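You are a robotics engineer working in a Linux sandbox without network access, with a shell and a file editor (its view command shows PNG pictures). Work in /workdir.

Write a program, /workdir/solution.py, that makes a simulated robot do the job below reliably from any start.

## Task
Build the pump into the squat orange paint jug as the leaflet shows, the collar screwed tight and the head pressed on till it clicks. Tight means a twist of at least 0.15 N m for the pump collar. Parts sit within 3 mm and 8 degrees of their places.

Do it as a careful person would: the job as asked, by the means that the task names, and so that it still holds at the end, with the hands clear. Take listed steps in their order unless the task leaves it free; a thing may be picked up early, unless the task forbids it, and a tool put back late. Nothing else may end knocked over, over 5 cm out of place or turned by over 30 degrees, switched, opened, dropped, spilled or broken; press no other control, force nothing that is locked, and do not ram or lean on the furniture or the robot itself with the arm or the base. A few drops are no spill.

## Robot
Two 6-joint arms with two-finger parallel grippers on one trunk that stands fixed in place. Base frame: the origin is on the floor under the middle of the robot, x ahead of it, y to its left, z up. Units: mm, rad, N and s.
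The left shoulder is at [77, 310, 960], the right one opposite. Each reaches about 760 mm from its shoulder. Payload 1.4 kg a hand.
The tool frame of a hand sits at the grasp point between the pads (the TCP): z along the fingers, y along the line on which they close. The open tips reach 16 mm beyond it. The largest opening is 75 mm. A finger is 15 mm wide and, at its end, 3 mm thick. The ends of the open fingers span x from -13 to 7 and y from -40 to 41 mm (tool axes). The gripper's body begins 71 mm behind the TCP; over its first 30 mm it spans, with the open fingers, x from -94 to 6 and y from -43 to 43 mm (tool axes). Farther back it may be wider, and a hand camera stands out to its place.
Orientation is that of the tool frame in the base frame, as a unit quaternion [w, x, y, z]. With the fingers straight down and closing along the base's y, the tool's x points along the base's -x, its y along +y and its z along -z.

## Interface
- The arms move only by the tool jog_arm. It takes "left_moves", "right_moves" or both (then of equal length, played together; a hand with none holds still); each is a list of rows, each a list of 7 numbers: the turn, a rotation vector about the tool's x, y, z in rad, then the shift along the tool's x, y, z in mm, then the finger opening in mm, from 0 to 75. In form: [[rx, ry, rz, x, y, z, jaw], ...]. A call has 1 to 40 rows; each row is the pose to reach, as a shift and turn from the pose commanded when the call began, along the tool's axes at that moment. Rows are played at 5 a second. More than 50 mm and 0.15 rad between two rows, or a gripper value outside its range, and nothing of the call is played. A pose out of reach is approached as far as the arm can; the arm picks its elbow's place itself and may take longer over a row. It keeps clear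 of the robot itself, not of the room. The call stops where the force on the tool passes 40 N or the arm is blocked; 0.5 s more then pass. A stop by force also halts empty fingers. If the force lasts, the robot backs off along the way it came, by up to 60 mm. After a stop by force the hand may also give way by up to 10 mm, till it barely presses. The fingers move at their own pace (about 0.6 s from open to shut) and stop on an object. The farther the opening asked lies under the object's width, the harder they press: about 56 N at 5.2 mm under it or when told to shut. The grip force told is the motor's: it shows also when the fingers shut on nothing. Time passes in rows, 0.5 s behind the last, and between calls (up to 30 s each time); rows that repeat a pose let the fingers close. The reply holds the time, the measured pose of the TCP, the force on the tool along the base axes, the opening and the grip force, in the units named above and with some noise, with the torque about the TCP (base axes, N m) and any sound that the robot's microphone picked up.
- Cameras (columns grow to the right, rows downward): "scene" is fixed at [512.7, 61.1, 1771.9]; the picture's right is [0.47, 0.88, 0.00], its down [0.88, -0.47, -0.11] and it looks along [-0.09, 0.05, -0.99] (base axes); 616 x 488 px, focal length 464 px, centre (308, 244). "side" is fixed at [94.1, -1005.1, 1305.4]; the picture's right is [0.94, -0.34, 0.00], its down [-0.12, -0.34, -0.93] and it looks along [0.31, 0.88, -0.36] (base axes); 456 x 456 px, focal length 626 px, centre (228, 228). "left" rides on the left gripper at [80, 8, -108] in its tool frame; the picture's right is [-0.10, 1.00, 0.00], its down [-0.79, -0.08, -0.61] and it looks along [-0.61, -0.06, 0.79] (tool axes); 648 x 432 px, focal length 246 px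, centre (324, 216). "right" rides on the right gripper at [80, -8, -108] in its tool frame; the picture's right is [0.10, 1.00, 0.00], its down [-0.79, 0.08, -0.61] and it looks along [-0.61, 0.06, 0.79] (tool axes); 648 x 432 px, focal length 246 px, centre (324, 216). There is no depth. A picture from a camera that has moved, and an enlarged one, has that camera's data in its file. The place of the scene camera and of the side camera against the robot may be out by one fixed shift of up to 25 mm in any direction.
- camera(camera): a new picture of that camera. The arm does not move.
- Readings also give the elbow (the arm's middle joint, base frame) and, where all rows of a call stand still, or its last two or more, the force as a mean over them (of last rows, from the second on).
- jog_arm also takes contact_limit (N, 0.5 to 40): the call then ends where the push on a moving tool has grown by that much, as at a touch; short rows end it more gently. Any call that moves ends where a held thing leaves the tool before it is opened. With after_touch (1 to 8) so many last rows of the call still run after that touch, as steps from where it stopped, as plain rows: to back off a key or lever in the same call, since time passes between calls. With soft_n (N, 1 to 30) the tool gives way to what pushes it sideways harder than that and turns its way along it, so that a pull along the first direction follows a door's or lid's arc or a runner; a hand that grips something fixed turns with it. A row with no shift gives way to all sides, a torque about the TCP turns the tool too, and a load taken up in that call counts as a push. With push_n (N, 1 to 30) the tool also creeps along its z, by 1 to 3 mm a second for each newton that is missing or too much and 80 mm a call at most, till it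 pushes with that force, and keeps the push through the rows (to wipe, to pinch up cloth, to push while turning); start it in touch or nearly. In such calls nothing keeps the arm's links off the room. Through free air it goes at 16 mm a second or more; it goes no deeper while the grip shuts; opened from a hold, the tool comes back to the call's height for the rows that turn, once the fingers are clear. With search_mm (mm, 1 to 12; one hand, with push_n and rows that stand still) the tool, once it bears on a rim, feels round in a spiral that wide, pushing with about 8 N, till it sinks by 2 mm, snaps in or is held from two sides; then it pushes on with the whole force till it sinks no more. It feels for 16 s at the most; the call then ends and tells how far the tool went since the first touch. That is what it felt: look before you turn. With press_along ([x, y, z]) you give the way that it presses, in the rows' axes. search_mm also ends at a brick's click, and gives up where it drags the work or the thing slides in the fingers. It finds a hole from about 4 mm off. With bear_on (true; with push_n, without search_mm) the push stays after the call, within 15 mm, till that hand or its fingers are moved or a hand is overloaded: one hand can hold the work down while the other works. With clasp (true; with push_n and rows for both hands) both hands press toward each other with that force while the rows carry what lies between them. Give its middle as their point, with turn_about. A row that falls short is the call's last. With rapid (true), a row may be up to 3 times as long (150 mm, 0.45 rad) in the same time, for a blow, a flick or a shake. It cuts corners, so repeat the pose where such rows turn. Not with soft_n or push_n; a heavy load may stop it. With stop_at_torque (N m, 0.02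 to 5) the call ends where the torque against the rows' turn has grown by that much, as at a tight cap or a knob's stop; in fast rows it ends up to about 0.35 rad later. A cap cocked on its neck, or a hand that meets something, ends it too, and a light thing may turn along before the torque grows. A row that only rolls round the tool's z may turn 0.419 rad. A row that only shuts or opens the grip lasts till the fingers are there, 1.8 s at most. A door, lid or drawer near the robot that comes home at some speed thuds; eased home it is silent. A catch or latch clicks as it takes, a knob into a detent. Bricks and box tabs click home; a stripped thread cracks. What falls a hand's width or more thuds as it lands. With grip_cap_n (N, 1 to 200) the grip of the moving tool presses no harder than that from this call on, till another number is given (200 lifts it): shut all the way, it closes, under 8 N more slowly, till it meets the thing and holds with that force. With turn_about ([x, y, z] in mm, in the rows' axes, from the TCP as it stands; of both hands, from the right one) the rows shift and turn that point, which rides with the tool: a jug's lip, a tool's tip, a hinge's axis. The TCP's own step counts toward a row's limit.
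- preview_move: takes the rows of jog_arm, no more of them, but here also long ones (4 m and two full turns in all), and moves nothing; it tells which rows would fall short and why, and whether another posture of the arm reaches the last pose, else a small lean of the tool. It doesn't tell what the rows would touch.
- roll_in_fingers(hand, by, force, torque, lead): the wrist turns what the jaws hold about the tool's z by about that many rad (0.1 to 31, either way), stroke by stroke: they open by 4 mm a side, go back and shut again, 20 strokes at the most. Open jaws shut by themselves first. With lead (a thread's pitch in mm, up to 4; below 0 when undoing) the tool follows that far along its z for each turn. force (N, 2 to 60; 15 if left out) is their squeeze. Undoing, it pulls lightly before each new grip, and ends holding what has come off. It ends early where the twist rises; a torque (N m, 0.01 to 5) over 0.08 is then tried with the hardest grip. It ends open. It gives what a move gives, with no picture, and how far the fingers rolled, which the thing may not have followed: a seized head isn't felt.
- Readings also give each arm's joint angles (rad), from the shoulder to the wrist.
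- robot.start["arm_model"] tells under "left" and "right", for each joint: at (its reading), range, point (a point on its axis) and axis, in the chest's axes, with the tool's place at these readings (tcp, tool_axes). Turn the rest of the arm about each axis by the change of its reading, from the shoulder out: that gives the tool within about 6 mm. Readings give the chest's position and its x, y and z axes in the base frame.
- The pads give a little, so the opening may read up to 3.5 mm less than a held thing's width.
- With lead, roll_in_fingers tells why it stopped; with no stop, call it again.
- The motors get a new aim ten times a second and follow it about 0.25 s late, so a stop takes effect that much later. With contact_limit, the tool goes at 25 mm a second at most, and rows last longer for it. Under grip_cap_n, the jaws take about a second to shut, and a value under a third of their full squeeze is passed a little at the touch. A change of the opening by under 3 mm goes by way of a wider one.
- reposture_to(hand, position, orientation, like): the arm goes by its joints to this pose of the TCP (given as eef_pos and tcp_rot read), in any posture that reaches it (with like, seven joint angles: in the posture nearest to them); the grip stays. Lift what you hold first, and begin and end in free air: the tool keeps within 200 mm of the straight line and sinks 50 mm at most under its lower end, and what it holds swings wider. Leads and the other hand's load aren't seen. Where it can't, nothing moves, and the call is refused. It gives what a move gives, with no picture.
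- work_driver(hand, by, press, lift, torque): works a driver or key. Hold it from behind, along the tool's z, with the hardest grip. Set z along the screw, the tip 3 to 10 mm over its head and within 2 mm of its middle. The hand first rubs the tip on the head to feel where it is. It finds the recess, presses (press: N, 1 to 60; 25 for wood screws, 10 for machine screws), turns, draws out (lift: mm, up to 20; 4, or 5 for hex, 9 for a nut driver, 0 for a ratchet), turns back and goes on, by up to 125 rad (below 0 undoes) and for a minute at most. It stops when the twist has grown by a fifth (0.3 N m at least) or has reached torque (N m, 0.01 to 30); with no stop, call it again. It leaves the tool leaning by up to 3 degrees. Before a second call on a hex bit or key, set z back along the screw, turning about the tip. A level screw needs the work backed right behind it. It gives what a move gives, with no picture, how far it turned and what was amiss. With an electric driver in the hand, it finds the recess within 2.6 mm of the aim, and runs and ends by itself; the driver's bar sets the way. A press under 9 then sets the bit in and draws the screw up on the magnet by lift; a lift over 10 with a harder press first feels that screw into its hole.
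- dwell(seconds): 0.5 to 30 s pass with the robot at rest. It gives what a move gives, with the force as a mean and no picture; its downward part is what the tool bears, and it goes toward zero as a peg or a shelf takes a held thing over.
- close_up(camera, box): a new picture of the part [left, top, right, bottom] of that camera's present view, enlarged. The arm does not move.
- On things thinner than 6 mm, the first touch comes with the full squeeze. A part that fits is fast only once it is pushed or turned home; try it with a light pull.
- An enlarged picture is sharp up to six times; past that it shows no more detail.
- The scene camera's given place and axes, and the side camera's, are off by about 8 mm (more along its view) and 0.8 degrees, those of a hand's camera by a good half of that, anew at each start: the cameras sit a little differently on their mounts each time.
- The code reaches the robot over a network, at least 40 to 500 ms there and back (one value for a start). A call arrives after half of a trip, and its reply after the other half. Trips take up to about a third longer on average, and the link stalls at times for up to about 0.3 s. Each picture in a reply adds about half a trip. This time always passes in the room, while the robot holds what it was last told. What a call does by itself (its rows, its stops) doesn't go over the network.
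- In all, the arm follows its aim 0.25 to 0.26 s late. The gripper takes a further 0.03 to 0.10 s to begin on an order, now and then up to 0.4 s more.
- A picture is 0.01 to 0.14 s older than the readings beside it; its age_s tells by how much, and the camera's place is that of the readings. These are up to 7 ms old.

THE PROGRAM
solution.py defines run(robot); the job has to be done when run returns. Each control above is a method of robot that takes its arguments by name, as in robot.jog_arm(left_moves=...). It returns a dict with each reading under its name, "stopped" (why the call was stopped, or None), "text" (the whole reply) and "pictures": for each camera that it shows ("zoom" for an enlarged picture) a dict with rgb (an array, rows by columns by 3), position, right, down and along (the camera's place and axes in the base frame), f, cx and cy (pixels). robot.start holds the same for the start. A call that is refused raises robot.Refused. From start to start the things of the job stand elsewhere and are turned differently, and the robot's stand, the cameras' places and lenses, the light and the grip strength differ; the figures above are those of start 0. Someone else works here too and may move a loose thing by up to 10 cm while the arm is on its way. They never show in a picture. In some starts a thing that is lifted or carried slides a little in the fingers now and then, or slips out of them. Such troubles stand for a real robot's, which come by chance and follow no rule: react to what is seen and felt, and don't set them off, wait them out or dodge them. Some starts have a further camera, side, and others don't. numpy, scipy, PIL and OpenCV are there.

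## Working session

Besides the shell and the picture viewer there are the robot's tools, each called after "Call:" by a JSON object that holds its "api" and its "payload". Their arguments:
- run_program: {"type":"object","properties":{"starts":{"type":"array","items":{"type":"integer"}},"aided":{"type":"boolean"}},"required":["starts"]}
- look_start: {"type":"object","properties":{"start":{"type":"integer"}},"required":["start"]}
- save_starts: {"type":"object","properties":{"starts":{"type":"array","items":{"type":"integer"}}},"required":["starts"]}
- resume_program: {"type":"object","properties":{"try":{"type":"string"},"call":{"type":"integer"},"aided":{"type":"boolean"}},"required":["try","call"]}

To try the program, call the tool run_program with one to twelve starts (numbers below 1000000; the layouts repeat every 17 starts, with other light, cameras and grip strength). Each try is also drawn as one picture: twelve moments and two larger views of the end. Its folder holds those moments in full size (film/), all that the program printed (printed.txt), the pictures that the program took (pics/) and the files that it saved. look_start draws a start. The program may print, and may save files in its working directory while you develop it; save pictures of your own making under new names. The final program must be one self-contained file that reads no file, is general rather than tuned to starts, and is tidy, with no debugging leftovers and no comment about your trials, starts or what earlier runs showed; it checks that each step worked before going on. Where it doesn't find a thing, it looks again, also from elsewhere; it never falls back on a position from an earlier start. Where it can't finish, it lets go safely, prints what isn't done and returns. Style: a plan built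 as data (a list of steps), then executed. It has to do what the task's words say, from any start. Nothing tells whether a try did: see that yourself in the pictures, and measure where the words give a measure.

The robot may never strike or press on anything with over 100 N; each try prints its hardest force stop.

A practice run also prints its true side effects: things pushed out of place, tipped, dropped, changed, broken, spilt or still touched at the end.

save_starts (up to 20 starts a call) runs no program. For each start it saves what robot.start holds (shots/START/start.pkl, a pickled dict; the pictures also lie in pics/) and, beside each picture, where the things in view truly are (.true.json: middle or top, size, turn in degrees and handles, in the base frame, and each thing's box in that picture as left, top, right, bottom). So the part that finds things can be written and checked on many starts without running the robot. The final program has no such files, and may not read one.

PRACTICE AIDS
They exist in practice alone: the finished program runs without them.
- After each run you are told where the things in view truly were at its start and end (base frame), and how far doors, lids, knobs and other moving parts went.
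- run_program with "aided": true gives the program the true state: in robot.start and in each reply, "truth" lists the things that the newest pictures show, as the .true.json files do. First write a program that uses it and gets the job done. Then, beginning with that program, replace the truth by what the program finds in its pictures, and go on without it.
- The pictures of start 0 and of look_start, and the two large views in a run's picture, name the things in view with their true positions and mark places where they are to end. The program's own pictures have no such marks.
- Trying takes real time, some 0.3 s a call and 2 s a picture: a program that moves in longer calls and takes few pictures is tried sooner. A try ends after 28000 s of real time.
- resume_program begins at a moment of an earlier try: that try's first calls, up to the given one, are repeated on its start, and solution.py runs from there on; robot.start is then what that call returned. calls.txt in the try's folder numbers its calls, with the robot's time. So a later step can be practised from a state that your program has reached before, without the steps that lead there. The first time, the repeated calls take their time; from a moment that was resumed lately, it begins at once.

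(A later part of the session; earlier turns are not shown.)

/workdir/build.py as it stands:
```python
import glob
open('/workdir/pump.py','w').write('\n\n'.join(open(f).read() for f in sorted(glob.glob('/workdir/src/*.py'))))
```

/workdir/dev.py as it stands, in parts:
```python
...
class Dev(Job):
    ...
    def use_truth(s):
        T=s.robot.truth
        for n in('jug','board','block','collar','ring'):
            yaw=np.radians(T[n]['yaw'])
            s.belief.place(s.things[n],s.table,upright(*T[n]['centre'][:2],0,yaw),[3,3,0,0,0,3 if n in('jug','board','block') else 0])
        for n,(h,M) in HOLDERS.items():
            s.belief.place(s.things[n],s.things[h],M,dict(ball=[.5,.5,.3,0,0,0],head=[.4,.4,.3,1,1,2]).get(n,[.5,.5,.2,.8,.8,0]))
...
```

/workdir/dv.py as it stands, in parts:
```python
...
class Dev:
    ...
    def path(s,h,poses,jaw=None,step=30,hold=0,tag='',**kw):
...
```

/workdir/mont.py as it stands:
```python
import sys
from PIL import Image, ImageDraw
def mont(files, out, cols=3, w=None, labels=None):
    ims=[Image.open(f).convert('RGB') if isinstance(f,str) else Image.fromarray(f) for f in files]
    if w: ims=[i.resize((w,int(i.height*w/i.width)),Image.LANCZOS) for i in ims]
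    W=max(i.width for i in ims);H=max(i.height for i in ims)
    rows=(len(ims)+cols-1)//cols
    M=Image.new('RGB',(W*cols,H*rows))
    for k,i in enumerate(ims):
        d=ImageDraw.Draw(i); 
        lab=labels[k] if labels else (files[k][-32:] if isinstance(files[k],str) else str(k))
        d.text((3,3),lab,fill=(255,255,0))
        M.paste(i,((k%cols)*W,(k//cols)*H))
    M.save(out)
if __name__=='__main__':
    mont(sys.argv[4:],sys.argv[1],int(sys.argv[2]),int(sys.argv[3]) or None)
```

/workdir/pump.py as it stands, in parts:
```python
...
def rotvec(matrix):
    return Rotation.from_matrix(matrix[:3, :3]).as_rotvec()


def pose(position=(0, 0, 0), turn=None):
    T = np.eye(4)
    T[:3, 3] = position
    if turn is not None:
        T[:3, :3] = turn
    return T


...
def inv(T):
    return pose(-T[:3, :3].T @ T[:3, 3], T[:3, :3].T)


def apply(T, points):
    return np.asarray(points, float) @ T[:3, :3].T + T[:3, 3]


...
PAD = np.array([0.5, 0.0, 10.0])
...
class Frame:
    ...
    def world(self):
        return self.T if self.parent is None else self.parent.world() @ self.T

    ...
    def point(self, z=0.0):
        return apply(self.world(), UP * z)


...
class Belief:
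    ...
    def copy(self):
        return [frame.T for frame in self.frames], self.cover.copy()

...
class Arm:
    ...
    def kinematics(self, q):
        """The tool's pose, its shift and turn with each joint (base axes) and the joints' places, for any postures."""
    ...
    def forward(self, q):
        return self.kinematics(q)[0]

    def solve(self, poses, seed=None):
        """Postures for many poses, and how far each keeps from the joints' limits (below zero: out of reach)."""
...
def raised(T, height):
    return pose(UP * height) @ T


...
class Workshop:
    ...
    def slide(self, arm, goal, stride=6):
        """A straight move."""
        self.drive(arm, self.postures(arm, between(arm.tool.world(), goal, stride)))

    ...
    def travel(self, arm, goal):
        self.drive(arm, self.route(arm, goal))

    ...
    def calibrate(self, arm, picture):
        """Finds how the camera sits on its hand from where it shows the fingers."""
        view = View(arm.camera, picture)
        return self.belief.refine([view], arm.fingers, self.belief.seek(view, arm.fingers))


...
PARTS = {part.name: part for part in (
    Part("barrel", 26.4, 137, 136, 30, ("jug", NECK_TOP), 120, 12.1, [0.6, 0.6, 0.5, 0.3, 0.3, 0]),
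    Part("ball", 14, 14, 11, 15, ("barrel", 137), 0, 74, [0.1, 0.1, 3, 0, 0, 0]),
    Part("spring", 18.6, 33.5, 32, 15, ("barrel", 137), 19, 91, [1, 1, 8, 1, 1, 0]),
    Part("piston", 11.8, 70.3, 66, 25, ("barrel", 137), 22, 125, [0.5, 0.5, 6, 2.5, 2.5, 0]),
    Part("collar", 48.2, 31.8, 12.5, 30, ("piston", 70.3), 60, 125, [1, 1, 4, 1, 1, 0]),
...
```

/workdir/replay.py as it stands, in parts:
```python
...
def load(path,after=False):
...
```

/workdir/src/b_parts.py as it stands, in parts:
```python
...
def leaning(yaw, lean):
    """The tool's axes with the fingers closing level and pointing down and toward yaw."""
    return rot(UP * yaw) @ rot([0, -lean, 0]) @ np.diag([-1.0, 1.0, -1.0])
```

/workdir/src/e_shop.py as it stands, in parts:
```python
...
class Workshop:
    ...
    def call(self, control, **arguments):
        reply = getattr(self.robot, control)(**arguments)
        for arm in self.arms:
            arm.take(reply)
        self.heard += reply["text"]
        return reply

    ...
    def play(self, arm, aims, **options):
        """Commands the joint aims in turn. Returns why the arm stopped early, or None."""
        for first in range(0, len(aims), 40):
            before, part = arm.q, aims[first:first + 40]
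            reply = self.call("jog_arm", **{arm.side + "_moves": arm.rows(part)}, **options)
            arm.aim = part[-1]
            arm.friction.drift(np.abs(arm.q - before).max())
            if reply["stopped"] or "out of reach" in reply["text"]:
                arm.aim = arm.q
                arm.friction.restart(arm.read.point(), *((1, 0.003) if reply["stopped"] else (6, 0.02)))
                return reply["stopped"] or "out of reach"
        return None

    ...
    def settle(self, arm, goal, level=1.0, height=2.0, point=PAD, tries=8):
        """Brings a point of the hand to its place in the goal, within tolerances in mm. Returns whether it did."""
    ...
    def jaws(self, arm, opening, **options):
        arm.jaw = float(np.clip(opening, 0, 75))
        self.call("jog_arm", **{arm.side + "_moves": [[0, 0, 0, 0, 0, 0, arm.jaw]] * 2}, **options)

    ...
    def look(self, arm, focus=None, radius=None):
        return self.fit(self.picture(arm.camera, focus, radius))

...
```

```bash
cd /workdir && cut -c1-200 runs/015_start2/dev.log
```

```text
===== barrel left lean 65.0 spin -29.999999999999996
  #1 drive l 27 asked [169.6  66.8 -65.9] err [ 0.4  2.  -1.7] F [-0.1 -0.3  1.2] w 56.0 q3 2.4
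p000 #2 left f245 1.4s dtool [-3.1  0.4 -4.4] jug:161/0.96 barrel:210/0.91 board:78/0.89 leftF:64/0.99
  #3 drive l 7 asked [ -0.6  -2.8 -22.8] err [ 0.   0.3 -0.2] F [0.  1.1 1.6] w 40.2 q3 2.5
  #3 settle l True calls 1 from [ 0.5  2.5 22.7] left [ 0.   0.2 -0.2] tol 2 2.5
p001 #4 left f689 1.1s dtool [1.3 2.2 0.2] barrel:387/0.87 leftF:116/0.94
  #5 drive l 5 asked [ -1.5  -2.4 -10.2] err [-1.4 -0.5  0.1] F [-0.6 -0.6  1.5] w 40.2 q3 2.5
  #5 settle l True calls 1 from [ 1.5  2.4 10.1] left [-1.4 -0.6  0.1] tol 1.5 2.5
p002 #6 left f906 1.4s dtool [0.1 0.2 0.1] barrel:381/0.88 leftF:148/0.91
  #9 settle l True calls 3 from [-0.9 -0.5  5.2] left [ 0.4  0.6 -0.3] tol 1.0 1.0
  #11 drive l 20 asked [ -0.   0. 100.] err [-2.6  0.6 -2.4] F [-0.3 -0.8 -2.3] w 25.9 q3 2.3
p003 #12 left f772 1.4s dtool [-0. -0. -0.] barrel:389/0.89 leftF:84/0.96
STATE barrel world [480.  198.2 850.5] in jug [-284.    28.9  110.2] tilt 0.9 truth [479.0, 197.0, 918.0] 0 [849.0, 986.0] -71.0 jug [601.0, -59.0, 807.0] -59.0
  #13 drive l 18 asked [ 125.8 -255.2   46.3] err [-1.4 -0.7  2.6] F [-4.5  2.7 -0.9] w 25.9 q3 1.0
  #14 drive r 19 asked [208.8 -38.7 -65.7] err [-0.5  2.  -1.1] F [-3.7 -0.3 -0.6] w 74.9 q3 1.5
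p004 #15 right f245 1.3s dtool [-2.  -0.7 -0.6] jug:155/0.95 barrel:71/0.98 ball:12/0.91 spring:29/0.90 piston:38/0.99 collar:98/0.98 board:163/0.98 rightF:68/0.98
p005 #16 left f245 0.2s dtool [ 0.7 -0.5  0.1] barrel:197/0.96 leftF:59/0.99
p006 #17 right f772 0.4s dtool [-0.2  0.7 -0. ] jug:221/0.96 barrel:204/0.97 rightF:169/0.96
STATE barrel world [599.8 -55.5 895. ] in jug [ -3.    1.1 155.4] tilt 2.5 truth [600.0, -60.0, 964.0] 2 [895.0, 1033.0] -90.0 jug [601.0, -59.0, 807.0] -59.0
  #18 drive l 5 asked [ -5.3  -4.3 -11.2] err [-0.9  1.  -3.3] F [ 3.8 -2.6  0.5] w 25.9 q3 1.1
  #18 settle l True calls 1 from [-0.6  3.2 11. ] left [-2.2  0.8 -3.4] tol 3 4
  #19 drive l 12 asked [  0.9  -1.  -51.7] err [ 0.6 -0.2  1.8] F [-0.3  0.4  1.4] w 25.9 q3 1.3
  #20 drive l 5 asked [ -0.6   0.2 -12.3] err [ 0.8 -0.5  4.4] F [1.1 0.1 1.3] w 25.9 q3 1.3
  #24 settle l True calls 5 from [ 0.5  0.3 12.2] left [-0.6 -0.3 -2. ] tol 1.2 2.5
p007 #25 right f1473 1.1s dtool [ 0.2  0.5 -0.4] jug:349/0.96 barrel:195/0.96
p008 #26 left f964 1.1s dtool [-1.  -1.7  0.3] jug:454/0.93 barrel:230/0.85
  #28 settle l True calls 2 from [-3.7 -3.7 -2.5] left [0.3 0.7 1.1] tol 1.2 2.5
p009 #29 right f1473 1.5s dtool [ 0.2  0.4 -0.2] jug:376/0.97 barrel:216/0.96
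p010 #30 left f955 1.2s dtool [-0.4 -0.9  0.8] jug:496/0.93 barrel:249/0.84
STATE barrel world [599.8 -60.4 819.8] in jug [ 1.  -1.3 80.5] tilt 0.4 truth [600.0, -60.0, 889.0] 0 [820.0, 958.0] -89.0 jug [601.0, -59.0, 807.0] -59.0
  #31 drive l 14 asked [  1.6   1.4 -66. ] err [ 3.9 -3.2 20.7] F [-2.   0.9  2.8] w 25.8 q3 1.4
p011 #32 right f1473 1.1s dtool [0.1 0.1 0.3] jug:307/0.93 barrel:333/0.53 leftF:86/0.99
STATE barrel world [612.  -60.4 775.2] in jug [ 7.2  9.2 35.5] tilt 2.5 truth [599.0, -58.0, 846.0] 7 [775.0, 917.0] -92.0 jug [601.0, -59.0, 807.0] -59.0
  #33 jog_arm None ["left hand out of reach, approached as far as the arm can: row 1 (row 1: the arm can't take that pose from this posture; short by 0.0 mm and 0.052 rad)"]
  #34 drive l 8 asked [-0.  0. 30.] err [-3.8  2.3 -4.3] F [-0.2 -0.5 -1.5] w 34.8 q3 1.5
p012 #35 right f1372 1.2s dtool [ 0.1  0.3 -0.8] jug:131/0.97 barrel:406/0.89 rightF:69/0.89
p013 #36 left f659 1.2s dtool [-0.8 -3.7 -0.7] jug:111/0.91 barrel:439/0.84 leftF:66/0.96
STATE barrel world [600.2 -58.1 751.3] in jug [-0.8  0.3 12. ] tilt 0.2 truth [601.0, -59.0, 820.0] 0 [752.0, 889.0] -88.0 jug [601.0, -59.0, 807.0] -59.0
SAVED barrel at call 36
===== ball right lean 45.0 spin -39.99999999999999
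  #37 drive l 34 asked [-293.9  454.8   39. ] err [ -3.7   1.1 -25.5] F [ 1.6  0.7 -0.3] w 34.8 q3 2.3
  #38 drive r 24 asked [ -59.8  282.8 -116. ] err [ 1.2 -1.3  1.5] F [0.9 0.4 0.9] w 43.9 q3 1.6
p014 #39 right f245 1.2s dtool [ 3.3 -3.7 -2.8] jug:47/0.95 ball:18/0.93 spring:50/0.94 piston:60/1.00 board:310/0.97 rightF:68/0.99
  #40 drive r 8 asked [ -5.1   4.8 -28.4] err [ 0.5 -2.5 -1.8] F [-0.6 -1.2  1.1] w 28.2 q3 1.6
  #41 settle r True calls 2 from [ 5.2 -4.9 28.4] left [0.3 0.2 0.2] tol 2 2.5
p015 #42 right f693 1.5s dtool [ 0.3 -0.2 -0.8] ball:52/0.96 spring:81/0.81 piston:119/0.92 board:518/0.86 rightF:123/0.92
  #43 drive r 5 asked [ -0.5   0.1 -11.6] err [-0.2 -0.4  0.4] F [ 0.1 -0.1  1. ] w 28.2 q3 1.6
  #43 settle r True calls 1 from [ 0.5 -0.1 11.7] left [-0.2 -0.4  0.4] tol 1.5 2.5
p016 #44 right f889 1.3s dtool [0.1 0.1 0.6] ball:67/0.94 spring:56/0.81 piston:71/0.89 board:422/0.88 rightF:166/0.91
  #49 settle r True calls 5 from [-0.1 -0.4  5.9] left [-0.9 -0.   0.2] tol 1.0 1.0
  #51 drive r 10 asked [-0. -0. 40.] err [-0.5 -0.7 -0.9] F [-0.7 -0.7 -2.1] w 12.8 q3 1.6
p017 #52 right f776 1.2s dtool [-0.6  0.4 -0.8] ball:43/0.97 spring:156/0.82 piston:195/0.91 board:323/0.92 rightF:147/0.94
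STATE ball world [453.3 108.7 792.1] in jug [-219.4  -40.2   52.7] tilt 0.2 truth [455.0, 107.0, 800.0] 0 [793.0, 807.0] -160.0 jug [601.0, -59.0, 807.0] -59.0
  #53 drive r 23 asked [ 144.8 -164.5  118.3] err [-1.1  0.5 -1.4] F [0.6 0.4 0.7] w 12.8 q3 1.2
  #54 drive l 25 asked [ 232.1 -328.7   -7.7] err [-3.4  1.  -8.9] F [-3.5  1.5 -1.9] w 74.8 q3 1.3
p018 #55 left f245 1.2s dtool [0.9 4.1 3.9] jug:107/0.97 barrel:58/0.92 ball:6/0.98 collar:87/0.92 ring:34/0.93 head:51/0.86 block:57/0.94 leftF:64/0.92
p019 #56 right f245 1.2s dtool [-2.4  6.7  1.4] jug:71/0.97 barrel:123/0.93 ball:14/0.98 spring:12/0.96 board:34/1.01 rightF:66/0.96
p020 #57 left f1278 1.5s dtool [ 0.5 -1.4 -0.1] jug:139/0.94 barrel:312/0.78 ball:24/0.92
STATE ball world [596.  -55.4 911.5] in jug [ -5.6  -2.2 171.9] tilt 0.6 truth [596.0, -56.0, 918.0] 1 [911.0, 926.0] 171.0 jug [601.0, -59.0, 807.0] -59.0
  #58 drive r 6 asked [  4.3  -3.2 -18.3] err [-0.3  0.   1. ] F [-1.2  0.3  0.5] w 12.8 q3 1.3
  #58 settle r True calls 1 from [-4.5  3.3 18.3] left [-0.2  0.1  1. ] tol 0.8999999999999999 2.5
p021 #59 left f1473 1.4s dtool [ 0.4 -0.4 -0.6] jug:181/0.94 barrel:363/0.80 ball:26/0.80
p022 #60 right f1047 1.4s dtool [ 0.6  0.1 -0.4] jug:129/0.83 barrel:506/0.74 ball:58/0.95 rightF:120/0.93
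STATE ball world [600.8 -58.3 893.8] in jug [ -0.5   0.4 154.2] tilt 0.2 truth [601.0, -58.0, 901.0] 0 [894.0, 908.0] 171.0 jug [601.0, -59.0, 807.0] -59.0
  #61 drive r 4 asked [-0.3 -0.2 -5.1] err [-0.4  1.2 -0.2] F [0.1 0.7 1.1] w 12.8 q3 1.3
p023 #62 left f1473 1.4s dtool [ 0.2 -0.5 -0.3] jug:179/0.95 barrel:320/0.83 ball:24/0.85
STATE ball world [600.1 -57.6 889.2] in jug [ -1.4   0.1 149.6] tilt 0.1 truth [601.0, -59.0, 896.0] 0 [889.0, 903.0] 171.0 jug [601.0, -59.0, 807.0] -59.0
  #64 drive r 8 asked [-0. -0. 30.] err [ 0.5 -0.4  0.4] F [ 0.  -0.8 -1.9] w 22.9 q3 1.2
p024 #65 left f1414 1.2s dtool [ 0.2 -0.5 -0. ] jug:127/0.93 barrel:346/0.77
p025 #66 right f698 1.2s dtool [ 2.1 -0.3 -2.2] jug:122/0.91 barrel:363/0.85 rightF:98/0.94
STATE ball world [600.7 -59.  813.2] in jug [ 0. -0. 74.] tilt 0.0 truth [601.0, -58.0, 821.0] 12 [812.0, 830.0] 161.0 jug [601.0, -59.0, 807.0] -59.0
SAVED ball at call 66
===== spring right lean 45.0 spin -30.000000000000004
  #67 drive l 24 asked [-226.7  326.5   39.8] err [ -3.6   1.2 -25.9] F [2.1 0.3 0.7] w 74.8 q3 2.3
  #68 drive r 20 asked [ -95.9  184.4 -101. ] err [1.  0.4 2.8] F [-1.1 -0.4  0.3] w 48.9 q3 1.2
p026 #69 right f245 1.5s dtool [ 0.7 -2.7  0.4] jug:43/0.98 spring:63/0.95 piston:98/0.95 board:340/0.95 rightF:69/0.98
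  #70 drive r 8 asked [ -1.7   2.  -32.2] err [ 0.   0.4 -2.7] F [-0.7 -1.   0.1] w 33.4 q3 1.2
  #71 settle r True calls 2 from [ 1.8 -2.  32.2] left [ 0.  -0.3 -0.5] tol 2 2.5
p027 #72 right f695 1.6s dtool [-1.  -0.5 -0.5] spring:181/0.82 board:201/0.94 rightF:130/0.98
  #73 drive r 5 asked [  0.9   0.6 -10.1] err [1.1 0.2 2.8] F [ 0.  -0.7  1.1] w 33.4 q3 1.2
  #75 settle r True calls 3 from [-1.  -0.7 10. ] left [1.  1.1 2.3] tol 1.5 2.5
p028 #76 right f876 1.6s dtool [-0.2  0.1 -0. ] spring:224/0.77 board:171/0.97 rightF:159/0.97
  #82 settle r True calls 6 from [0.9 1.3 7.4] left [-0.7  0.  -0.2] tol 1.0 1.0
  #84 drive r 10 asked [-0. -0. 40.] err [ 1.   0.9 -2. ] F [ 0.5 -0.2 -1.8] w 18.5 q3 1.2
p029 #85 right f780 1.5s dtool [ 0.7  1.3 -1.7] spring:196/0.80 board:271/0.97 rightF:125/0.98
STATE spring world [507.1 129.6 787.8] in jug [-210.    17.4   49.1] tilt 0.9 truth [508.0, 128.0, 806.0] 0 [789.0, 823.0] -160.0 jug [601.0, -59.0, 807.0] -59.0
  #86 drive r 23 asked [  91.9 -187.   122. ] err [-0.  -0.2  5.2] F [1.6 0.2 0.3] w 18.5 q3 1.2
  #87 drive l 25 asked [ 232.2 -329.    -7.4] err [ -4.5  -1.1 -11.1] F [-3.5  0.6 -1.1] w 74.8 q3 1.3
p030 #88 left f245 1.5s dtool [-1.2  2.3  1.6] jug:107/0.98 barrel:61/0.92 spring:20/0.95 collar:87/0.92 ring:34/0.93 head:51/0.85 block:59/0.94 leftF:64/0.93
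p031 #89 right f245 1.5s dtool [-5.4 10.1  2.1] jug:54/0.97 barrel:127/0.90 spring:61/0.94 rightF:64/0.96
p032 #90 left f1248 1.5s dtool [ 0.7 -0.9  0.5] jug:89/0.93 barrel:306/0.77 spring:109/0.64
STATE spring world [597.  -58.2 919.3] in jug [ -2.6  -2.6 180.1] tilt 0.6 truth [597.0, -58.0, 936.0] 1 [919.0, 953.0] -179.0 jug [601.0, -59.0, 807.0] -59.0
  #91 drive r 7 asked [  3.5  -0.1 -26.4] err [-0.8  0.5 -0.7] F [-0.8 -0.3  1.7] w 18.5 q3 1.3
  #93 settle r True calls 3 from [-3.3  0.5 26.4] left [-0.4 -0.2 -0. ] tol 0.72 2.5
p033 #94 left f1473 1.6s dtool [-0.1 -0.7 -0.5] jug:181/0.94 barrel:344/0.80 spring:113/0.76
p034 #95 right f1061 1.7s dtool [-0.1 -0.7 -1. ] jug:145/0.84 barrel:417/0.56 spring:147/0.72 rightF:24/0.93
STATE spring world [600.  -60.  893.3] in jug [  0.3  -0.8 154.2] tilt 0.3 truth [601.0, -59.0, 910.0] 1 [892.0, 927.0] -180.0 jug [601.0, -59.0, 807.0] -59.0
  #96 drive r 7 asked [  0.5   1.2 -24. ] err [-0.3  0.8 -1.3] F [0.1 0.3 1.6] w 18.5 q3 1.3
p035 #97 left f1473 1.5s dtool [-0.  -0.4 -0. ] jug:180/0.93 barrel:287/0.84 spring:26/0.68
STATE spring world [600.2 -57.8 868.6] in jug [ -1.4   0.5 129.3] tilt 0.3 truth [601.0, -58.0, 885.0] 1 [868.0, 902.0] -179.0 jug [601.0, -59.0, 807.0] -59.0
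  #99 drive r 8 asked [-0. -0. 30.] err [ 0.8 -0.6 -1.1] F [-2.4 -1.4 -2.7] w 28.0 q3 1.2
p036 #100 left f1396 1.4s dtool [ 0.2 -0.3 -0.2] jug:128/0.91 barrel:345/0.78
p037 #101 right f693 1.5s dtool [ 2.5  1.3 -3.3] jug:124/0.92 barrel:365/0.86 rightF:104/0.84
STATE spring world [600.4 -59.4 829.7] in jug [ 0.  0. 91.] tilt 0.0 truth [601.0, -58.0, 848.0] 0 [831.0, 865.0] -179.0 jug [601.0, -59.0, 807.0] -59.0
SAVED spring at call 101
===== piston left lean 59.99999999999999 spin 9.999999999999998
  #102 drive l 17 asked [-101.5  115.4  -65.5] err [  2.2  -1.4 -14. ] F [ 1.3 -0.4  0.9] w 41.4 q3 2.6
p038 #103 left f245 1.5s dtool [-5.   0.7  0.4] jug:82/0.95 barrel:21/0.74 piston:86/0.95 collar:74/0.84 ring:35/0.93 head:48/0.81 board:321/0.94 block:41/0.94 leftF:64/0.93
  #104 drive l 6 asked [  2.4   1.6 -15.8] err [  1.5  -3.2 -18. ] F [-1.7  1.7  0.5] w 26.4 q3 2.6
  #105 drive l 6 asked [-1.5  3.2 18. ] err [  5.   -1.2 -14.7] F [-0.4 -0.6 -1.7] w 26.4 q3 2.6
```

```bash
cd /workdir && sed -n 28,36p runs/015_start2/calls.txt | cut -c1-400; python3 - <<'E'
from replay import *
for n in (10,11,12):
    J,v,d=load('runs/015_start2/p%03d.pkl'%n,True)
    for a in J.arms:
        q,m=a.solve(a.read.T); print(n,a.side,np.round(q[0],3).tolist(),m.round(3))
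print(a.range.round(3).tolist())
E
python3 mont.py v/a.jpg 2 640 runs/015_start2/p010.jpg runs/015_start2/p011.jpg
```

```text
28 62.9 s jog_arm
29 63.0 s close_up
30 64.7 s close_up
31 69.8 s jog_arm
32 69.9 s close_up
33 73.3 s jog_arm
34 76.0 s jog_arm
35 76.1 s close_up
36 77.5 s close_up
10 left [0.628, 0.714, 1.308, -0.032, 1.719, 0.079] [1.]
10 right [0.174, 0.468, 1.468, 0.745, 1.164, -0.669] [0.8]
11 left [0.624, 0.781, 1.418, -0.255, 1.714, 0.079] [1.1]
11 right [0.174, 0.469, 1.467, 0.746, 1.164, -0.669] [0.8]
12 left [0.626, 0.716, 1.461, -0.282, 1.718, 0.078] [1.1]
12 right [0.174, 0.468, 1.468, 0.743, 1.163, -0.669] [0.8]
[[-2.583, 3.019], [-1.536, 2.059], [0.035, 3.054], [-1.536, 1.536], [0.035, 3.107], [-2.059, 2.059]]
```

View /workdir/runs/015_start2/film.png

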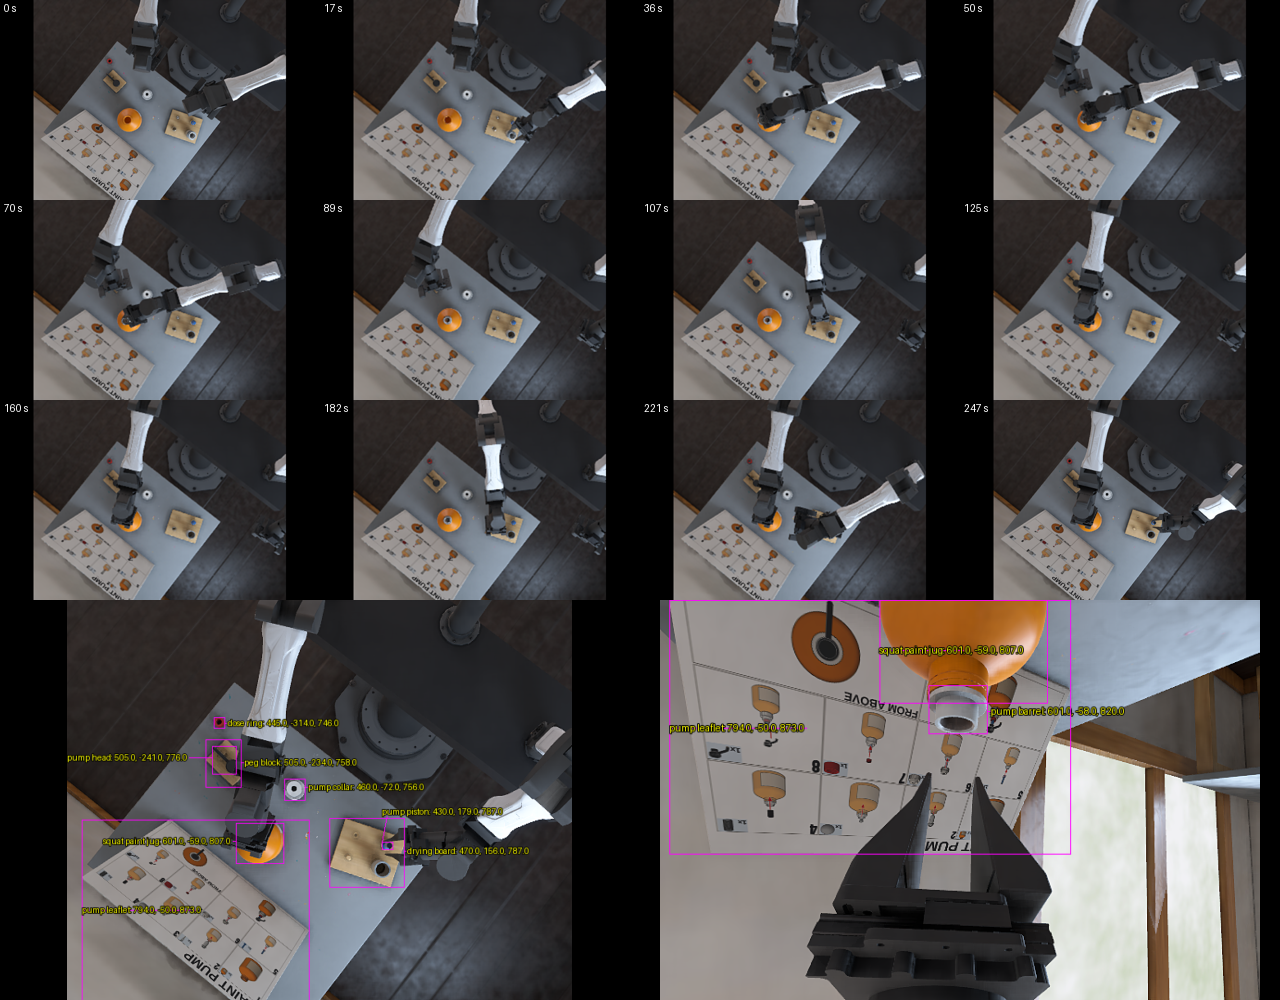

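```bash
cd /workdir && cp solution.py exp_parts.py && cat > solution.py <<'E'
import sys; sys.path.insert(0,'/workdir')
from dev import *
def run(robot):
    r=robot.dwell(seconds=0.5)
    w,x,y,z=r['left_tcp_rot']; R=Rotation.from_quat([x,y,z,w]).as_matrix()
    print(r['left_eef_pos'],r['left_joint angles'],r['right_eef_pos'])
    rows=[[0,0,0,*map(float,R.T@[0,0,-d]),0] for d in np.arange(5,70,5.)]
    print(robot.preview_move(left_moves=rows)['text'])
    for k in range(6):
        r=robot.jog_arm(left_moves=[[0,0,0,*map(float,R.T@[0,0,-d]),0] for d in (5,10,10)])
        print(r['left_eef_pos'],r['left_joint angles'],r['left_contact_force'],r['stopped'],[l for l in r['text'].split('\n') if not l.startswith(('t:','left_','right_','chest'))])
E
```

```text
(no output)
```

Call:
{"api": "resume_program", "payload": {"try": "015_start2", "call": 30}}

```text
start 2: the program ran to its end; ended at 73 s after 8 calls; force stops 0; side effects: pump barrel is still touched; picture: runs/016_start2/film.png
truly, at the start (base frame, mm): squat paint jug middle [601.0, -59.0, 807.0], turned -59.0 degrees; pump barrel middle [483.0, 197.0, 820.0], turned -71.0 degrees; valve ball middle [456.0, 108.0, 761.0], turned -161.0 degrees; pump spring middle [508.0, 126.0, 769.0], turned -161.0 degrees; pump piston middle [431.0, 179.0, 787.0], turned -161.0 degrees; dose ring middle [445.0, -314.0, 746.0], turned 158.0 degrees; pump collar middle [460.0, -72.0, 756.0], turned -90.0 degrees; pump head middle [505.0, -241.0, 776.0], turned -6.0 degrees; drying board middle [471.0, 156.0, 787.0], turned -71.0 degrees; peg block middle [505.0, -234.0, 758.0], turned -96.0 degrees
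truly, at the end (base frame, mm): squat paint jug middle [601.0, -59.0, 807.0], turned -59.0 degrees; pump barrel middle [599.0, -58.0, 844.0], turned -91.0 degrees; valve ball middle [456.0, 108.0, 761.0], turned -160.0 degrees; pump spring middle [508.0, 126.0, 769.0], turned -160.0 degrees; pump piston middle [431.0, 179.0, 787.0], turned -160.0 degrees; dose ring middle [445.0, -314.0, 746.0], turned 158.0 degrees; pump collar middle [460.0, -72.0, 756.0], turned -90.0 degrees; pump head middle [505.0, -241.0, 776.0], turned -6.0 degrees; peg block middle [505.0, -234.0, 758.0], turned -96.0 degrees; pump leaflet middle [794.0, -50.0, 873.0], turned -90.0 degrees; drying board middle [471.0, 156.0, 787.0], turned -70.0 degrees
[590.4, -59.2, 968.8] [0.628, 0.714, 0.0, 1.312, -0.042, 1.719, 0.077] [511.1, -179.7, 937.5]
every row is in reach
[591.4, -59.8, 967.6] [0.628, 0.714, 0.0, 1.328, -0.07, 1.719, 0.077] [0.7, -1.6, -0.2] None ["left joints allow a turn about the tool's z of: [2.094, -1.92]"]
[592.0, -60.0, 963.3] [0.628, 0.721, 0.0, 1.342, -0.098, 1.719, 0.077] [0.4, 0.3, 1.0] None ["left joints allow a turn about the tool's z of: [2.094, -1.92]"]
[593.6, -60.8, 959.6] [0.628, 0.728, 0.0, 1.356, -0.129, 1.719, 0.077] [-1.6, 0.6, 2.2] None ["left joints allow a turn about the tool's z of: [2.094, -1.92]"]
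[595.5, -61.4, 957.1] [0.627, 0.733, 0.0, 1.374, -0.173, 1.721, 0.077] [-1.1, 0.6, 3.2] None ["left joints allow a turn about the tool's z of: [2.094, -1.92]"]
[594.4, -61.0, 933.8] [0.628, 0.763, 0.0, 1.398, -0.206, 1.721, 0.077] [0.9, -1.2, 1.5] None ["left joints allow a turn about the tool's z of: [2.094, -1.92]"]
[594.2, -60.7, 923.3] [0.627, 0.78, 0.0, 1.408, -0.225, 1.721, 0.077] [-0.4, -0.8, 1.3] None ["left joints allow a turn about the tool's z of: [2.094, -1.92]"]
```

View /workdir/v/a.jpg

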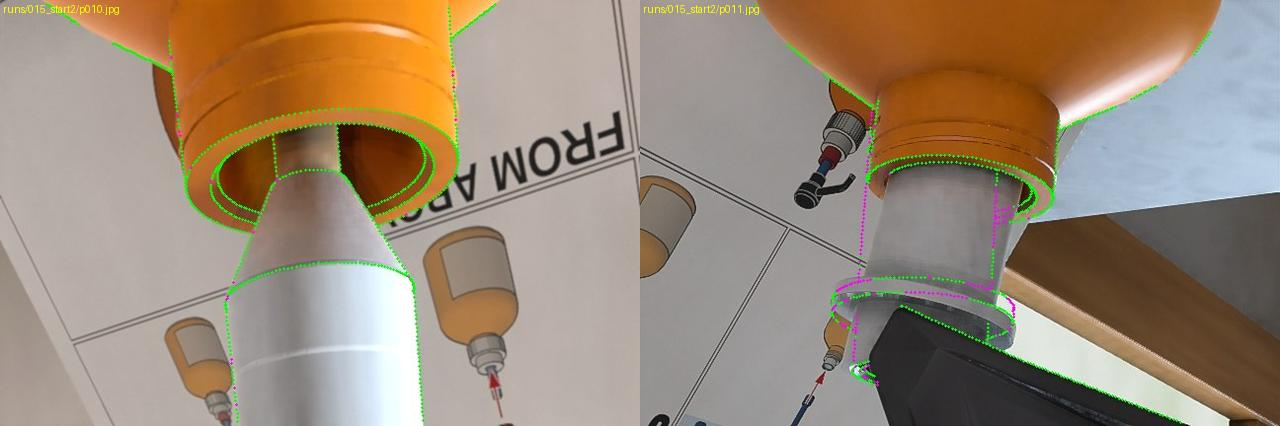

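```bash
cd /workdir && python3 - <<'E'
from replay import *
np.set_printoptions(precision=3)
J,v,d=load('runs/015_start2/p010.pkl',True)
a=J.arms[0]
q,m=a.solve([raised(a.read.T,-z) for z in range(0,70,10)]); print(q)
print(a.kinematics(q[0])[1])
print(a.kinematics(q[0])[2], a.held.world())
E
grep -n -A12 "STATE barrel" runs/014_start2/dev.log | cut -c1-180 | sed -n 14,50p
```

```text
[[ 0.628  0.714  1.308 -0.032  1.719  0.079]
 [ 0.628  0.724  1.332 -0.066  1.719  0.079]
 [ 0.628  0.735  1.354 -0.099  1.719  0.079]
 [ 0.628  0.747  1.374 -0.132  1.719  0.079]
 [ 0.628  0.76   1.393 -0.163  1.719  0.079]
 [ 0.628  0.775  1.409 -0.195  1.719  0.079]
 [ 0.628  0.79   1.424 -0.225  1.719  0.079]]
[[-359.076    7.605 -153.804 -111.052   81.349  -19.586]
 [-530.18    -5.525  111.748   80.686  144.832  -39.386]
 [  -0.    -620.003 -447.093 -200.465    8.601    0.507]
 [   0.       0.588    0.588    0.588    0.329   -0.818]
 [   0.       0.809    0.809    0.809   -0.239    0.412]
 [  -1.       0.      -0.       0.       0.914    0.402]]
[[  60.32   300.076  919.1  ]
 [  76.501  288.353  960.   ]
 [ 216.38   186.708 1159.514]
 [ 415.878   41.705 1106.669]
 [ 483.561   -7.443 1112.659]
 [ 499.458  -12.529 1062.365]] [[  0.016   1.     -0.008 599.817]
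 [ -1.      0.016   0.001 -60.376]
 [  0.001   0.008   1.    819.825]
 [  0.      0.      0.      1.   ]]
26-  #25 settle l True calls 3 from [-3.4 -4.4  0.1] left [ 0.5 -0.4  0. ] tol 1.2 2.5
27-p009 #26 right f1473 1.0s dtool [0.2 0.3 0. ] jug:369/0.97 barrel:216/0.97
28-p010 #27 left f991 0.9s dtool [-0.6 -0.9  0.3] jug:465/0.91 barrel:251/0.87
29-  #28 settle l True calls 1 from [-0.7 -2.5  0.2] left [-0.7  0.8 -1.6] tol 1.2 2.5
30-p011 #29 right f1473 0.9s dtool [-0.   0.2 -0.2] jug:366/0.97 barrel:214/0.96
31-p012 #30 left f1001 1.2s dtool [ 0.  -0.1  0.2] jug:456/0.92 barrel:253/0.87
32:STATE barrel world [600.  -57.  816.5] in jug [-1.7  0.5 77.5] tilt 0.6 truth [601.0, -58.0, 886.0] 1 [817.0, 955.0] -88.0 jug [601.0, -59.0, 807.0] -59.0
33-  #31 drive l 11 asked [  0.1  -0.3 -63.1] err [-0.   0.  -0.2] F [-0.4 -0.6  1.1] w 25.8
34-p013 #32 right f1473 1.0s dtool [ 0.6 -0.1  0.1] jug:248/0.95 barrel:263/0.93 leftF:142/0.67
35:STATE barrel world [599.7 -59.4 754.3] in jug [-0.1 -0.9 15.3] tilt 0.5 truth [601.0, -58.0, 823.0] 0 [754.0, 892.0] -88.0 jug [601.0, -59.0, 807.0] -59.0
36-  #34 drive l 4 asked [-0.  0. 30.] err [ 0.8 -0.5 -2.2] F [-0.1  0.2 -1. ] w 35.0
37-p014 #35 right f1384 0.9s dtool [ 0.1  0.4 -0.7] jug:126/0.98 barrel:366/0.88 rightF:56/0.89
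38-p015 #36 left f695 0.9s dtool [ 1.5  0.9 -2.2] jug:119/0.86 barrel:391/0.87 leftF:116/0.98
39:STATE barrel world [600.5 -58.7 750.7] in jug [-0.3  0.2 12. ] tilt 0.2 truth [601.0, -59.0, 820.0] 0 [752.0, 889.0] -89.0 jug [601.0, -59.0, 807.0] -59.0
40-SAVED barrel at call 36
41-===== ball left lean 45.0 spin -29.999999999999996
42-  #37 drive l 21 asked [-146.5  166.6 -104.5] err [ 1.3 -2.2  3.1] F [ 1.  -1.4 -1.8] w 44.2
43-p016 #38 left f245 1.0s dtool [0.7 2.4 2.3] jug:94/0.96 ball:17/0.86 spring:47/0.88 piston:108/0.95 collar:122/0.91 head:76/0.83 board:384/0.94 block:57/0.94 leftF:64/0.98
44-  #39 drive l 4 asked [ -2.   -1.  -34.8] err [-0.7 -0.  -2.1] F [ 0.5 -1.1  1.7] w 28.3
45-  #39 settle l True calls 1 from [ 2.1  1.  34.9] left [-0.7 -0.  -2.1] tol 2 2.5
46-p017 #40 left f720 1.0s dtool [ 1.3  1.7 -0.2] jug:99/0.87 ball:52/0.90 spring:72/0.67 board:209/0.84 leftF:119/0.97
47-  #41 drive l 2 asked [  0.2  -2.1 -10.9] err [ 0.5  2.1 -0.3] F [-0.4  0.3  1.2] w 28.3
48-  #42 settle l True calls 2 from [-0.2  2.1 10.9] left [-0.5  0.5 -0.1] tol 1.5 2.5
49-p018 #43 left f920 1.3s dtool [-0.2  0.6 -0.6] jug:56/0.80 ball:67/0.89 spring:52/0.64 board:144/0.72 leftF:154/0.95
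50-  #44 settle l True calls 1 from [-0.8  1.1  4.5] left [ 0.1  0.4 -0.7] tol 1.0 1.0
51-  #46 drive l 7 asked [-0.  0. 40.] err [-0.4  1.1  0. ] F [-0.1  0.4 -2.4] w 12.7
```

```bash
cd /workdir && python3 - <<'E'
p='src/e_shop.py'; s=open(p).read()
s=s.replace('''        self.call("jog_arm", **{arm.side + "_moves": [[0, 0, 0, 0, 0, 0, arm.jaw]] * 2}, **options)''','''        self.play(arm, [arm.aim] * 2, **options)''')
s=s.replace('''((1, 0.003) if reply["stopped"] else (6, 0.02))''','''((1, 0.003) if reply["stopped"] else (15, 0.04))''')
open(p,'w').write(s)
E
python3 build.py
cat > solution.py <<'E'
import sys; sys.path.insert(0,'/workdir')
from dev import *
def run(robot):
    J=Dev.load('015_start2/state_spring.pkl',robot); L,R=J.arms; jug=J.things['jug']; bar=J.things['barrel']
    np.set_printoptions(precision=1)
    P=PARTS['barrel']; yaw=np.arctan2(*R.tool.world()[1::-1,2])
    goal=pose(bar.point(P.grip),leaning(yaw,np.radians(45)))@pose(-PAD)
    R.jaw=40; J.settle(R,raised(goal,8),1.5,2.5); J.look(R,bar.point(137),35); J.look(L,bar.point(137),35)
    goal=pose(bar.point(P.grip),leaning(yaw,np.radians(45)))@pose(-PAD)
    J.settle(R,goal,1,1); J.jaws(R,0,grip_cap_n=200)
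    print('at',J.robot.n)
    T0=R.read.T.copy(); q0=R.q.copy(); a0=R.aim.copy(); C0=R.forward(a0)
    def show(tag):
        T=R.read.T; print(tag,'dp',T[:3,3]-T0[:3,3],'dr',rotvec(T@inv(T0))*1e3,'aim-q',(R.aim-R.q)*1e3,'F',R.force,'T',R.torque*10,'JtF',(R.kinematics(R.q)[1].T@np.r_[R.force/1e3,R.torque])*10)
    show('0')
    for d in (5,10,15,20,30,40,50,60,40,20,0):
        aim=R.solve(raised(C0,-d),R.q)[0][0]
        st=J.play(R,[(R.aim+aim)/2,aim,aim,aim]); show('%d %s'%(d,st))
        if st: break
        if d==60: J.call('dwell',seconds=3); show('dwell'); J.look(L,bar.point(137),60)
    down=R.read.T[:3,:3].T@[0,0,-1]
    for n in (8,20):
        r=J.call('jog_arm',right_moves=[[0,0,0,0,0,0,0]]*10,push_n=n,press_along=list(map(float,down))); show('push %d'%n); print(r['t'],[l for l in r['text'].split('\n') if not l.startswith(('t:','left','right_','chest'))])
        J.call('dwell',seconds=1); show('after')
    print(R.kinematics(R.q)[1])
E
```

```text
(no output)
```

Call:
{"api": "resume_program", "payload": {"try": "015_start2", "call": 101, "aided": true}}

```text
start 2: the program ran to its end; ended at 270 s after 23 calls; force stops 0; side effects: pump barrel is still touched; picture: runs/017_start2/film.png
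truly, at the start (base frame, mm): squat paint jug middle [601.0, -59.0, 807.0], turned -59.0 degrees; pump barrel middle [483.0, 197.0, 820.0], turned -71.0 degrees; valve ball middle [456.0, 108.0, 761.0], turned -161.0 degrees; pump spring middle [508.0, 126.0, 769.0], turned -161.0 degrees; pump piston middle [431.0, 179.0, 787.0], turned -161.0 degrees; dose ring middle [445.0, -314.0, 746.0], turned 158.0 degrees; pump collar middle [460.0, -72.0, 756.0], turned -90.0 degrees; pump head middle [505.0, -241.0, 776.0], turned -6.0 degrees; drying board middle [471.0, 156.0, 787.0], turned -71.0 degrees; peg block middle [505.0, -234.0, 758.0], turned -96.0 degrees
truly, at the end (base frame, mm): squat paint jug middle [624.0, -49.0, 807.0], turned -56.0 degrees; pump barrel middle [626.0, -48.0, 820.0], turned -86.0 degrees; valve ball middle [626.0, -48.0, 821.0], turned 174.0 degrees; pump spring middle [625.0, -48.0, 848.0], turned -178.0 degrees; pump piston middle [430.0, 179.0, 787.0], turned -161.0 degrees; dose ring middle [445.0, -314.0, 746.0], turned 158.0 degrees; pump collar middle [460.0, -72.0, 756.0], turned -90.0 degrees; pump head middle [505.0, -241.0, 776.0], turned -6.0 degrees; pump leaflet middle [794.0, -50.0, 873.0], turned -90.0 degrees; drying board middle [470.0, 156.0, 787.0], turned -71.0 degrees; peg block middle [505.0, -234.0, 758.0], turned -96.0 degrees
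.4  -7.7  -1.9   0.8]
30 None dp [ 2.3  0.4 -2. ] dr [ 11.9 -27.   -1.8] aim-q [  0.7  39.3  24.1 -35.5   2.6   0.8] F [-1.1 -0.9  7.6] T [-0.6  3.1  0. ] JtF [ -2.2 -39.2 -23.1  -5.5   0.2   0.4]
40 None dp [ 5.1  2.6 -2.4] dr [ 19.4 -43.8  -2.3] aim-q [ -1.1  50.2  33.6 -37.5   0.8  -0.7] F [-3.5 -1.7  9.3] T [-0.3  2.8 -0.1] JtF [ -0.8 -48.  -23.9  -3.9  -0.3   0.7]
50 None dp [11.3  5.4 -3.1] dr [ 35.2 -76.5  -1. ] aim-q [ -0.6  58.1  35.4 -10.8   2.8  -0.3] F [-3.4 -1.1  9.6] T [-0.5  2.8  0.1] JtF [  2.4 -50.5 -26.4  -5.8  -1.1   0.7]
60 None dp [15.4  6.9 -3.8] dr [  46.1 -101.9   -0.9] aim-q [-0.1 70.7 33.8  5.7  3.   0.5] F [-4.9 -2.7 11.4] T [-0.4  2.8  0.1] JtF [ -2.7 -60.  -28.8  -5.8   0.2   0.4]
dwell dp [15.6  7.  -3.8] dr [  47.1 -103.5   -2.9] aim-q [-0.4 70.8 32.4  8.9  1.4 -1.2] F [-4.9 -2.7 10.2] T [0.  2.1 0.2] JtF [ -2.6 -53.9 -24.8  -4.7   0.1   0.4]
40 None dp [15.3  7.1 -2.6] dr [  46.1 -101.9   -0.9] aim-q [-0.6 41.   7.2 62.   2.7  0.2] F [-3.5 -1.1  4. ] T [ 0.4 -0.6 -0.2] JtF [  2.4 -21.7  -7.4  -0.6  -0.6   0.4]
20 None dp [11.8  6.2 -0.3] dr [ 32.6 -72.4  -1.8] aim-q [-2.  13.5  3.2 61.1  0.8 -1.1] F [-1.5 -0.5 -0.1] T [ 0.8 -1.9  0.5] JtF [ 1.4 -0.5  2.4  1.  -0.6 -0.3]
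0 None dp [5.8 3.7 2.4] dr [ 13.7 -31.2   0.7] aim-q [-2.  -7.  -3.8 43.3  2.3  0.8] F [-0.3 -0.3 -1.6] T [ 0.5 -1.4  0.2] JtF [-0.7  7.9  5.8  1.7  0.2 -0.3]
push 8 dp [ 7.3  3.1 -0.6] dr [ 21.8 -47.1  -1.9] aim-q [  0.1  -3.5 -33.   86.8   2.6  -0.3] F [2.2 1.3 5. ] T [-0.2 -0.2 -0.4] JtF [  1.3 -30.4 -26.4 -12.6  -0.    0.4]
263.6 ["right joints allow a turn about the tool's z of: [1.92, -2.094]"]
after dp [ 6.8  3.9 -0.7] dr [ 21.  -47.3  -0.1] aim-q [ -1.7  -3.2 -33.9  87.2   2.1   0.4] F [-0.3 -0.7  6.1] T [0.1 0.1 0.2] JtF [ -2.9 -34.6 -22.6  -8.2   0.6  -0.1]
push 20 dp [21.6 10.4 -4.6] dr [  64.7 -145.8   -1.4] aim-q [  -1.8  -16.  -100.2  274.2    0.6   -0.1] F [-6.4 -3.1 11.9] T [-0.4  2.8  0.2] JtF [ -1.1 -62.7 -27.5  -5.4  -0.2   0.4]
267.9 ["right joints allow a turn about the tool's z of: [1.92, -2.094]"]
after dp [21.6 10.6 -4.5] dr [  64.7 -145.8   -1.4] aim-q [ -2.2 -16.2 -99.5 273.7   0.3  -0.3] F [-6.5 -1.6 11.7] T [-0.4  1.6 -0.1] JtF [  7.2 -63.  -29.2  -7.   -2.    0.9]
[[-249.8  -60.8 -236.2 -158.5   67.8  -15.1]
 [ 556.5  -27.4 -106.3  -71.3 -151.9   41.3]
 [   0.  -590.  -409.1 -171.7    0.4    2.4]
 [   0.    -0.4   -0.4   -0.4   -0.5    0.8]
 [   0.     0.9    0.9    0.9   -0.2    0.3]
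 [   1.     0.     0.     0.    -0.8   -0.6]]
```

```bash
cd /workdir && head -8 runs/017_start2/printed.txt; cat runs/017_start2/dev.log | cut -c1-200
```

```text
at 107
0 dp [0. 0. 0.] dr [0. 0. 0.] aim-q [-0.1 -3.9  1.4  1.   3.5  1.4] F [0.8 0.7 0.1] T [ 0.  -0.2  0. ] JtF [ 1.8 -1.4 -3.2 -2.3 -0.5  0.1]
5 None dp [ 1.1  0.5 -0.2] dr [ 3.6 -5.7 -1.3] aim-q [-0.   0.5  9.4 -4.7  3.2 -0.1] F [2.6 1.5 2.4] T [-0.6  1.3 -0.2] JtF [  1.6 -14.  -15.6  -7.9  -0.4   0.4]
10 None dp [ 1.   0.5 -0.5] dr [ 4.1 -8.3 -1.2] aim-q [ -0.3   7.8  14.6 -14.6   2.7   0.2] F [1.7 0.1 2.7] T [-0.1  1.1  0.1] JtF [ -3.4 -15.3 -13.6  -6.    0.7   0. ]
15 None dp [ 1.   0.6 -0.7] dr [ 4.1 -8.3 -1.2] aim-q [ -0.4  13.1  25.1 -30.4   2.6   0.1] F [-0.2  1.   4.4] T [-1.2  1.8 -0.1] JtF [  5.7 -23.  -15.6  -4.6  -1.3   0.3]
20 None dp [ 0.9  0.1 -1.3] dr [  6.7 -12.4  -0.4] aim-q [  0.7  22.9  23.3 -33.7   4.4   0.9] F [-0.3  1.   6.8] T [-0.7  2.3 -0.1] JtF [  6.  -36.2 -24.4  -7.7  -1.9   0.8]
30 None dp [ 2.3  0.4 -2. ] dr [ 11.9 -27.   -1.8] aim-q [  0.7  39.3  24.1 -35.5   2.6   0.8] F [-1.1 -0.9  7.6] T [-0.6  3.1  0. ] JtF [ -2.2 -39.2 -23.1  -5.5   0.2   0.4]
40 None dp [ 5.1  2.6 -2.4] dr [ 19.4 -43.8  -2.3] aim-q [ -1.1  50.2  33.6 -37.5   0.8  -0.7] F [-3.5 -1.7  9.3] T [-0.3  2.8 -0.1] JtF [ -0.8 -48.  -23.9  -3.9  -0.3   0.7]
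  #102 drive r 8 asked [ -2.8  -1.9 -30.2] err [ 0.3  1.  -1.8] F [-0.3  0.5  0.6] w 39.6 q3 1.3
  #102 settle r True calls 1 from [ 2.9  2.  30.3] left [ 0.3  1.  -1.8] tol 1.5 2.5
p000 #103 right f884 1.4s dtool [-0.   1.   1.2] jug:176/0.82 barrel:442/0.79 rightF:158/0.95
p001 #104 left f1473 1.5s dtool [ 1.1 -0.  -1.3] jug:188/0.93 barrel:195/0.89
  #106 settle r True calls 2 from [0.3 2.1 7.3] left [-0.9  0.2 -1. ] tol 1 1
p002 #117 left f1050 1.4s dtool [-0.5  0.4 -1.8] jug:147/0.27 barrel:115/0.26 block:36/0.98 leftF:63/0.80
```

```bash
cd /workdir && cat > solution.py <<'E'
import sys; sys.path.insert(0,'/workdir')
from dev import *
def run(robot):
    J=Dev(robot); J.use_truth(); L,R=J.arms
    for a in J.arms: J.calibrate(a,robot.start['pictures'][a.side])
    tip=np.array([-2,0,16.]); R.jaw=0
    goal=pose((440,-160,740),leaning(0.3,0.15))@pose(-tip)
    J.travel(R,raised(goal,60)); J.look(R); J.settle(R,raised(goal,10),2,2)
    J.slide(R,raised(R.tool.world(),-16))
    T0=R.read.T.copy(); C0=R.forward(R.aim); out=[]
    def show(tag):
        T=R.read.T; Jq=R.kinematics(R.q)[1]; tau=Jq.T@np.r_[R.force/1e3,R.torque]
        print('%-14s'%tag,'dp',apply(T,tip)-apply(T0,tip),'lead',((R.aim-R.q)*1e3).round(),'F',R.force,'T',R.torque*10,'JtF',tau*10)
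        out.append((tag,R.aim.copy(),R.q.copy(),R.force.copy(),R.torque.copy(),Jq,T.copy()))
    show('0')
    base=R.aim.copy()
    def go(tag,dq):
        aim=base+np.array(dq)/1e3
        st=J.play(R,[(R.aim+aim)/2,aim,aim,aim,aim]); show(tag+' '+str(st or ''))
    Jq=R.kinematics(R.q)[1]; print(Jq)
    lev=-Jq[2]/1e3
    for f in (5,10,15):
        go('f%d'%f,lev*f/np.array([80,80,80,10,10,10])*1e3)
    b=lev*15/np.array([80,80,80,10,10,10])*1e3
    for j,amp in ((3,40),(3,80),(3,0),(3,-40),(3,-80),(3,0),(2,10),(2,-10),(2,0),(4,40),(4,-40),(4,0),(0,10),(0,-10),(0,0),(5,60),(5,-60),(5,0)):
        go('j%d %d'%(j,amp),b+np.eye(6)[j]*amp)
    go('off',np.zeros(6))
    pickle.dump(out,open('stiff.pkl','wb'))
E
```

```text
(no output)
```

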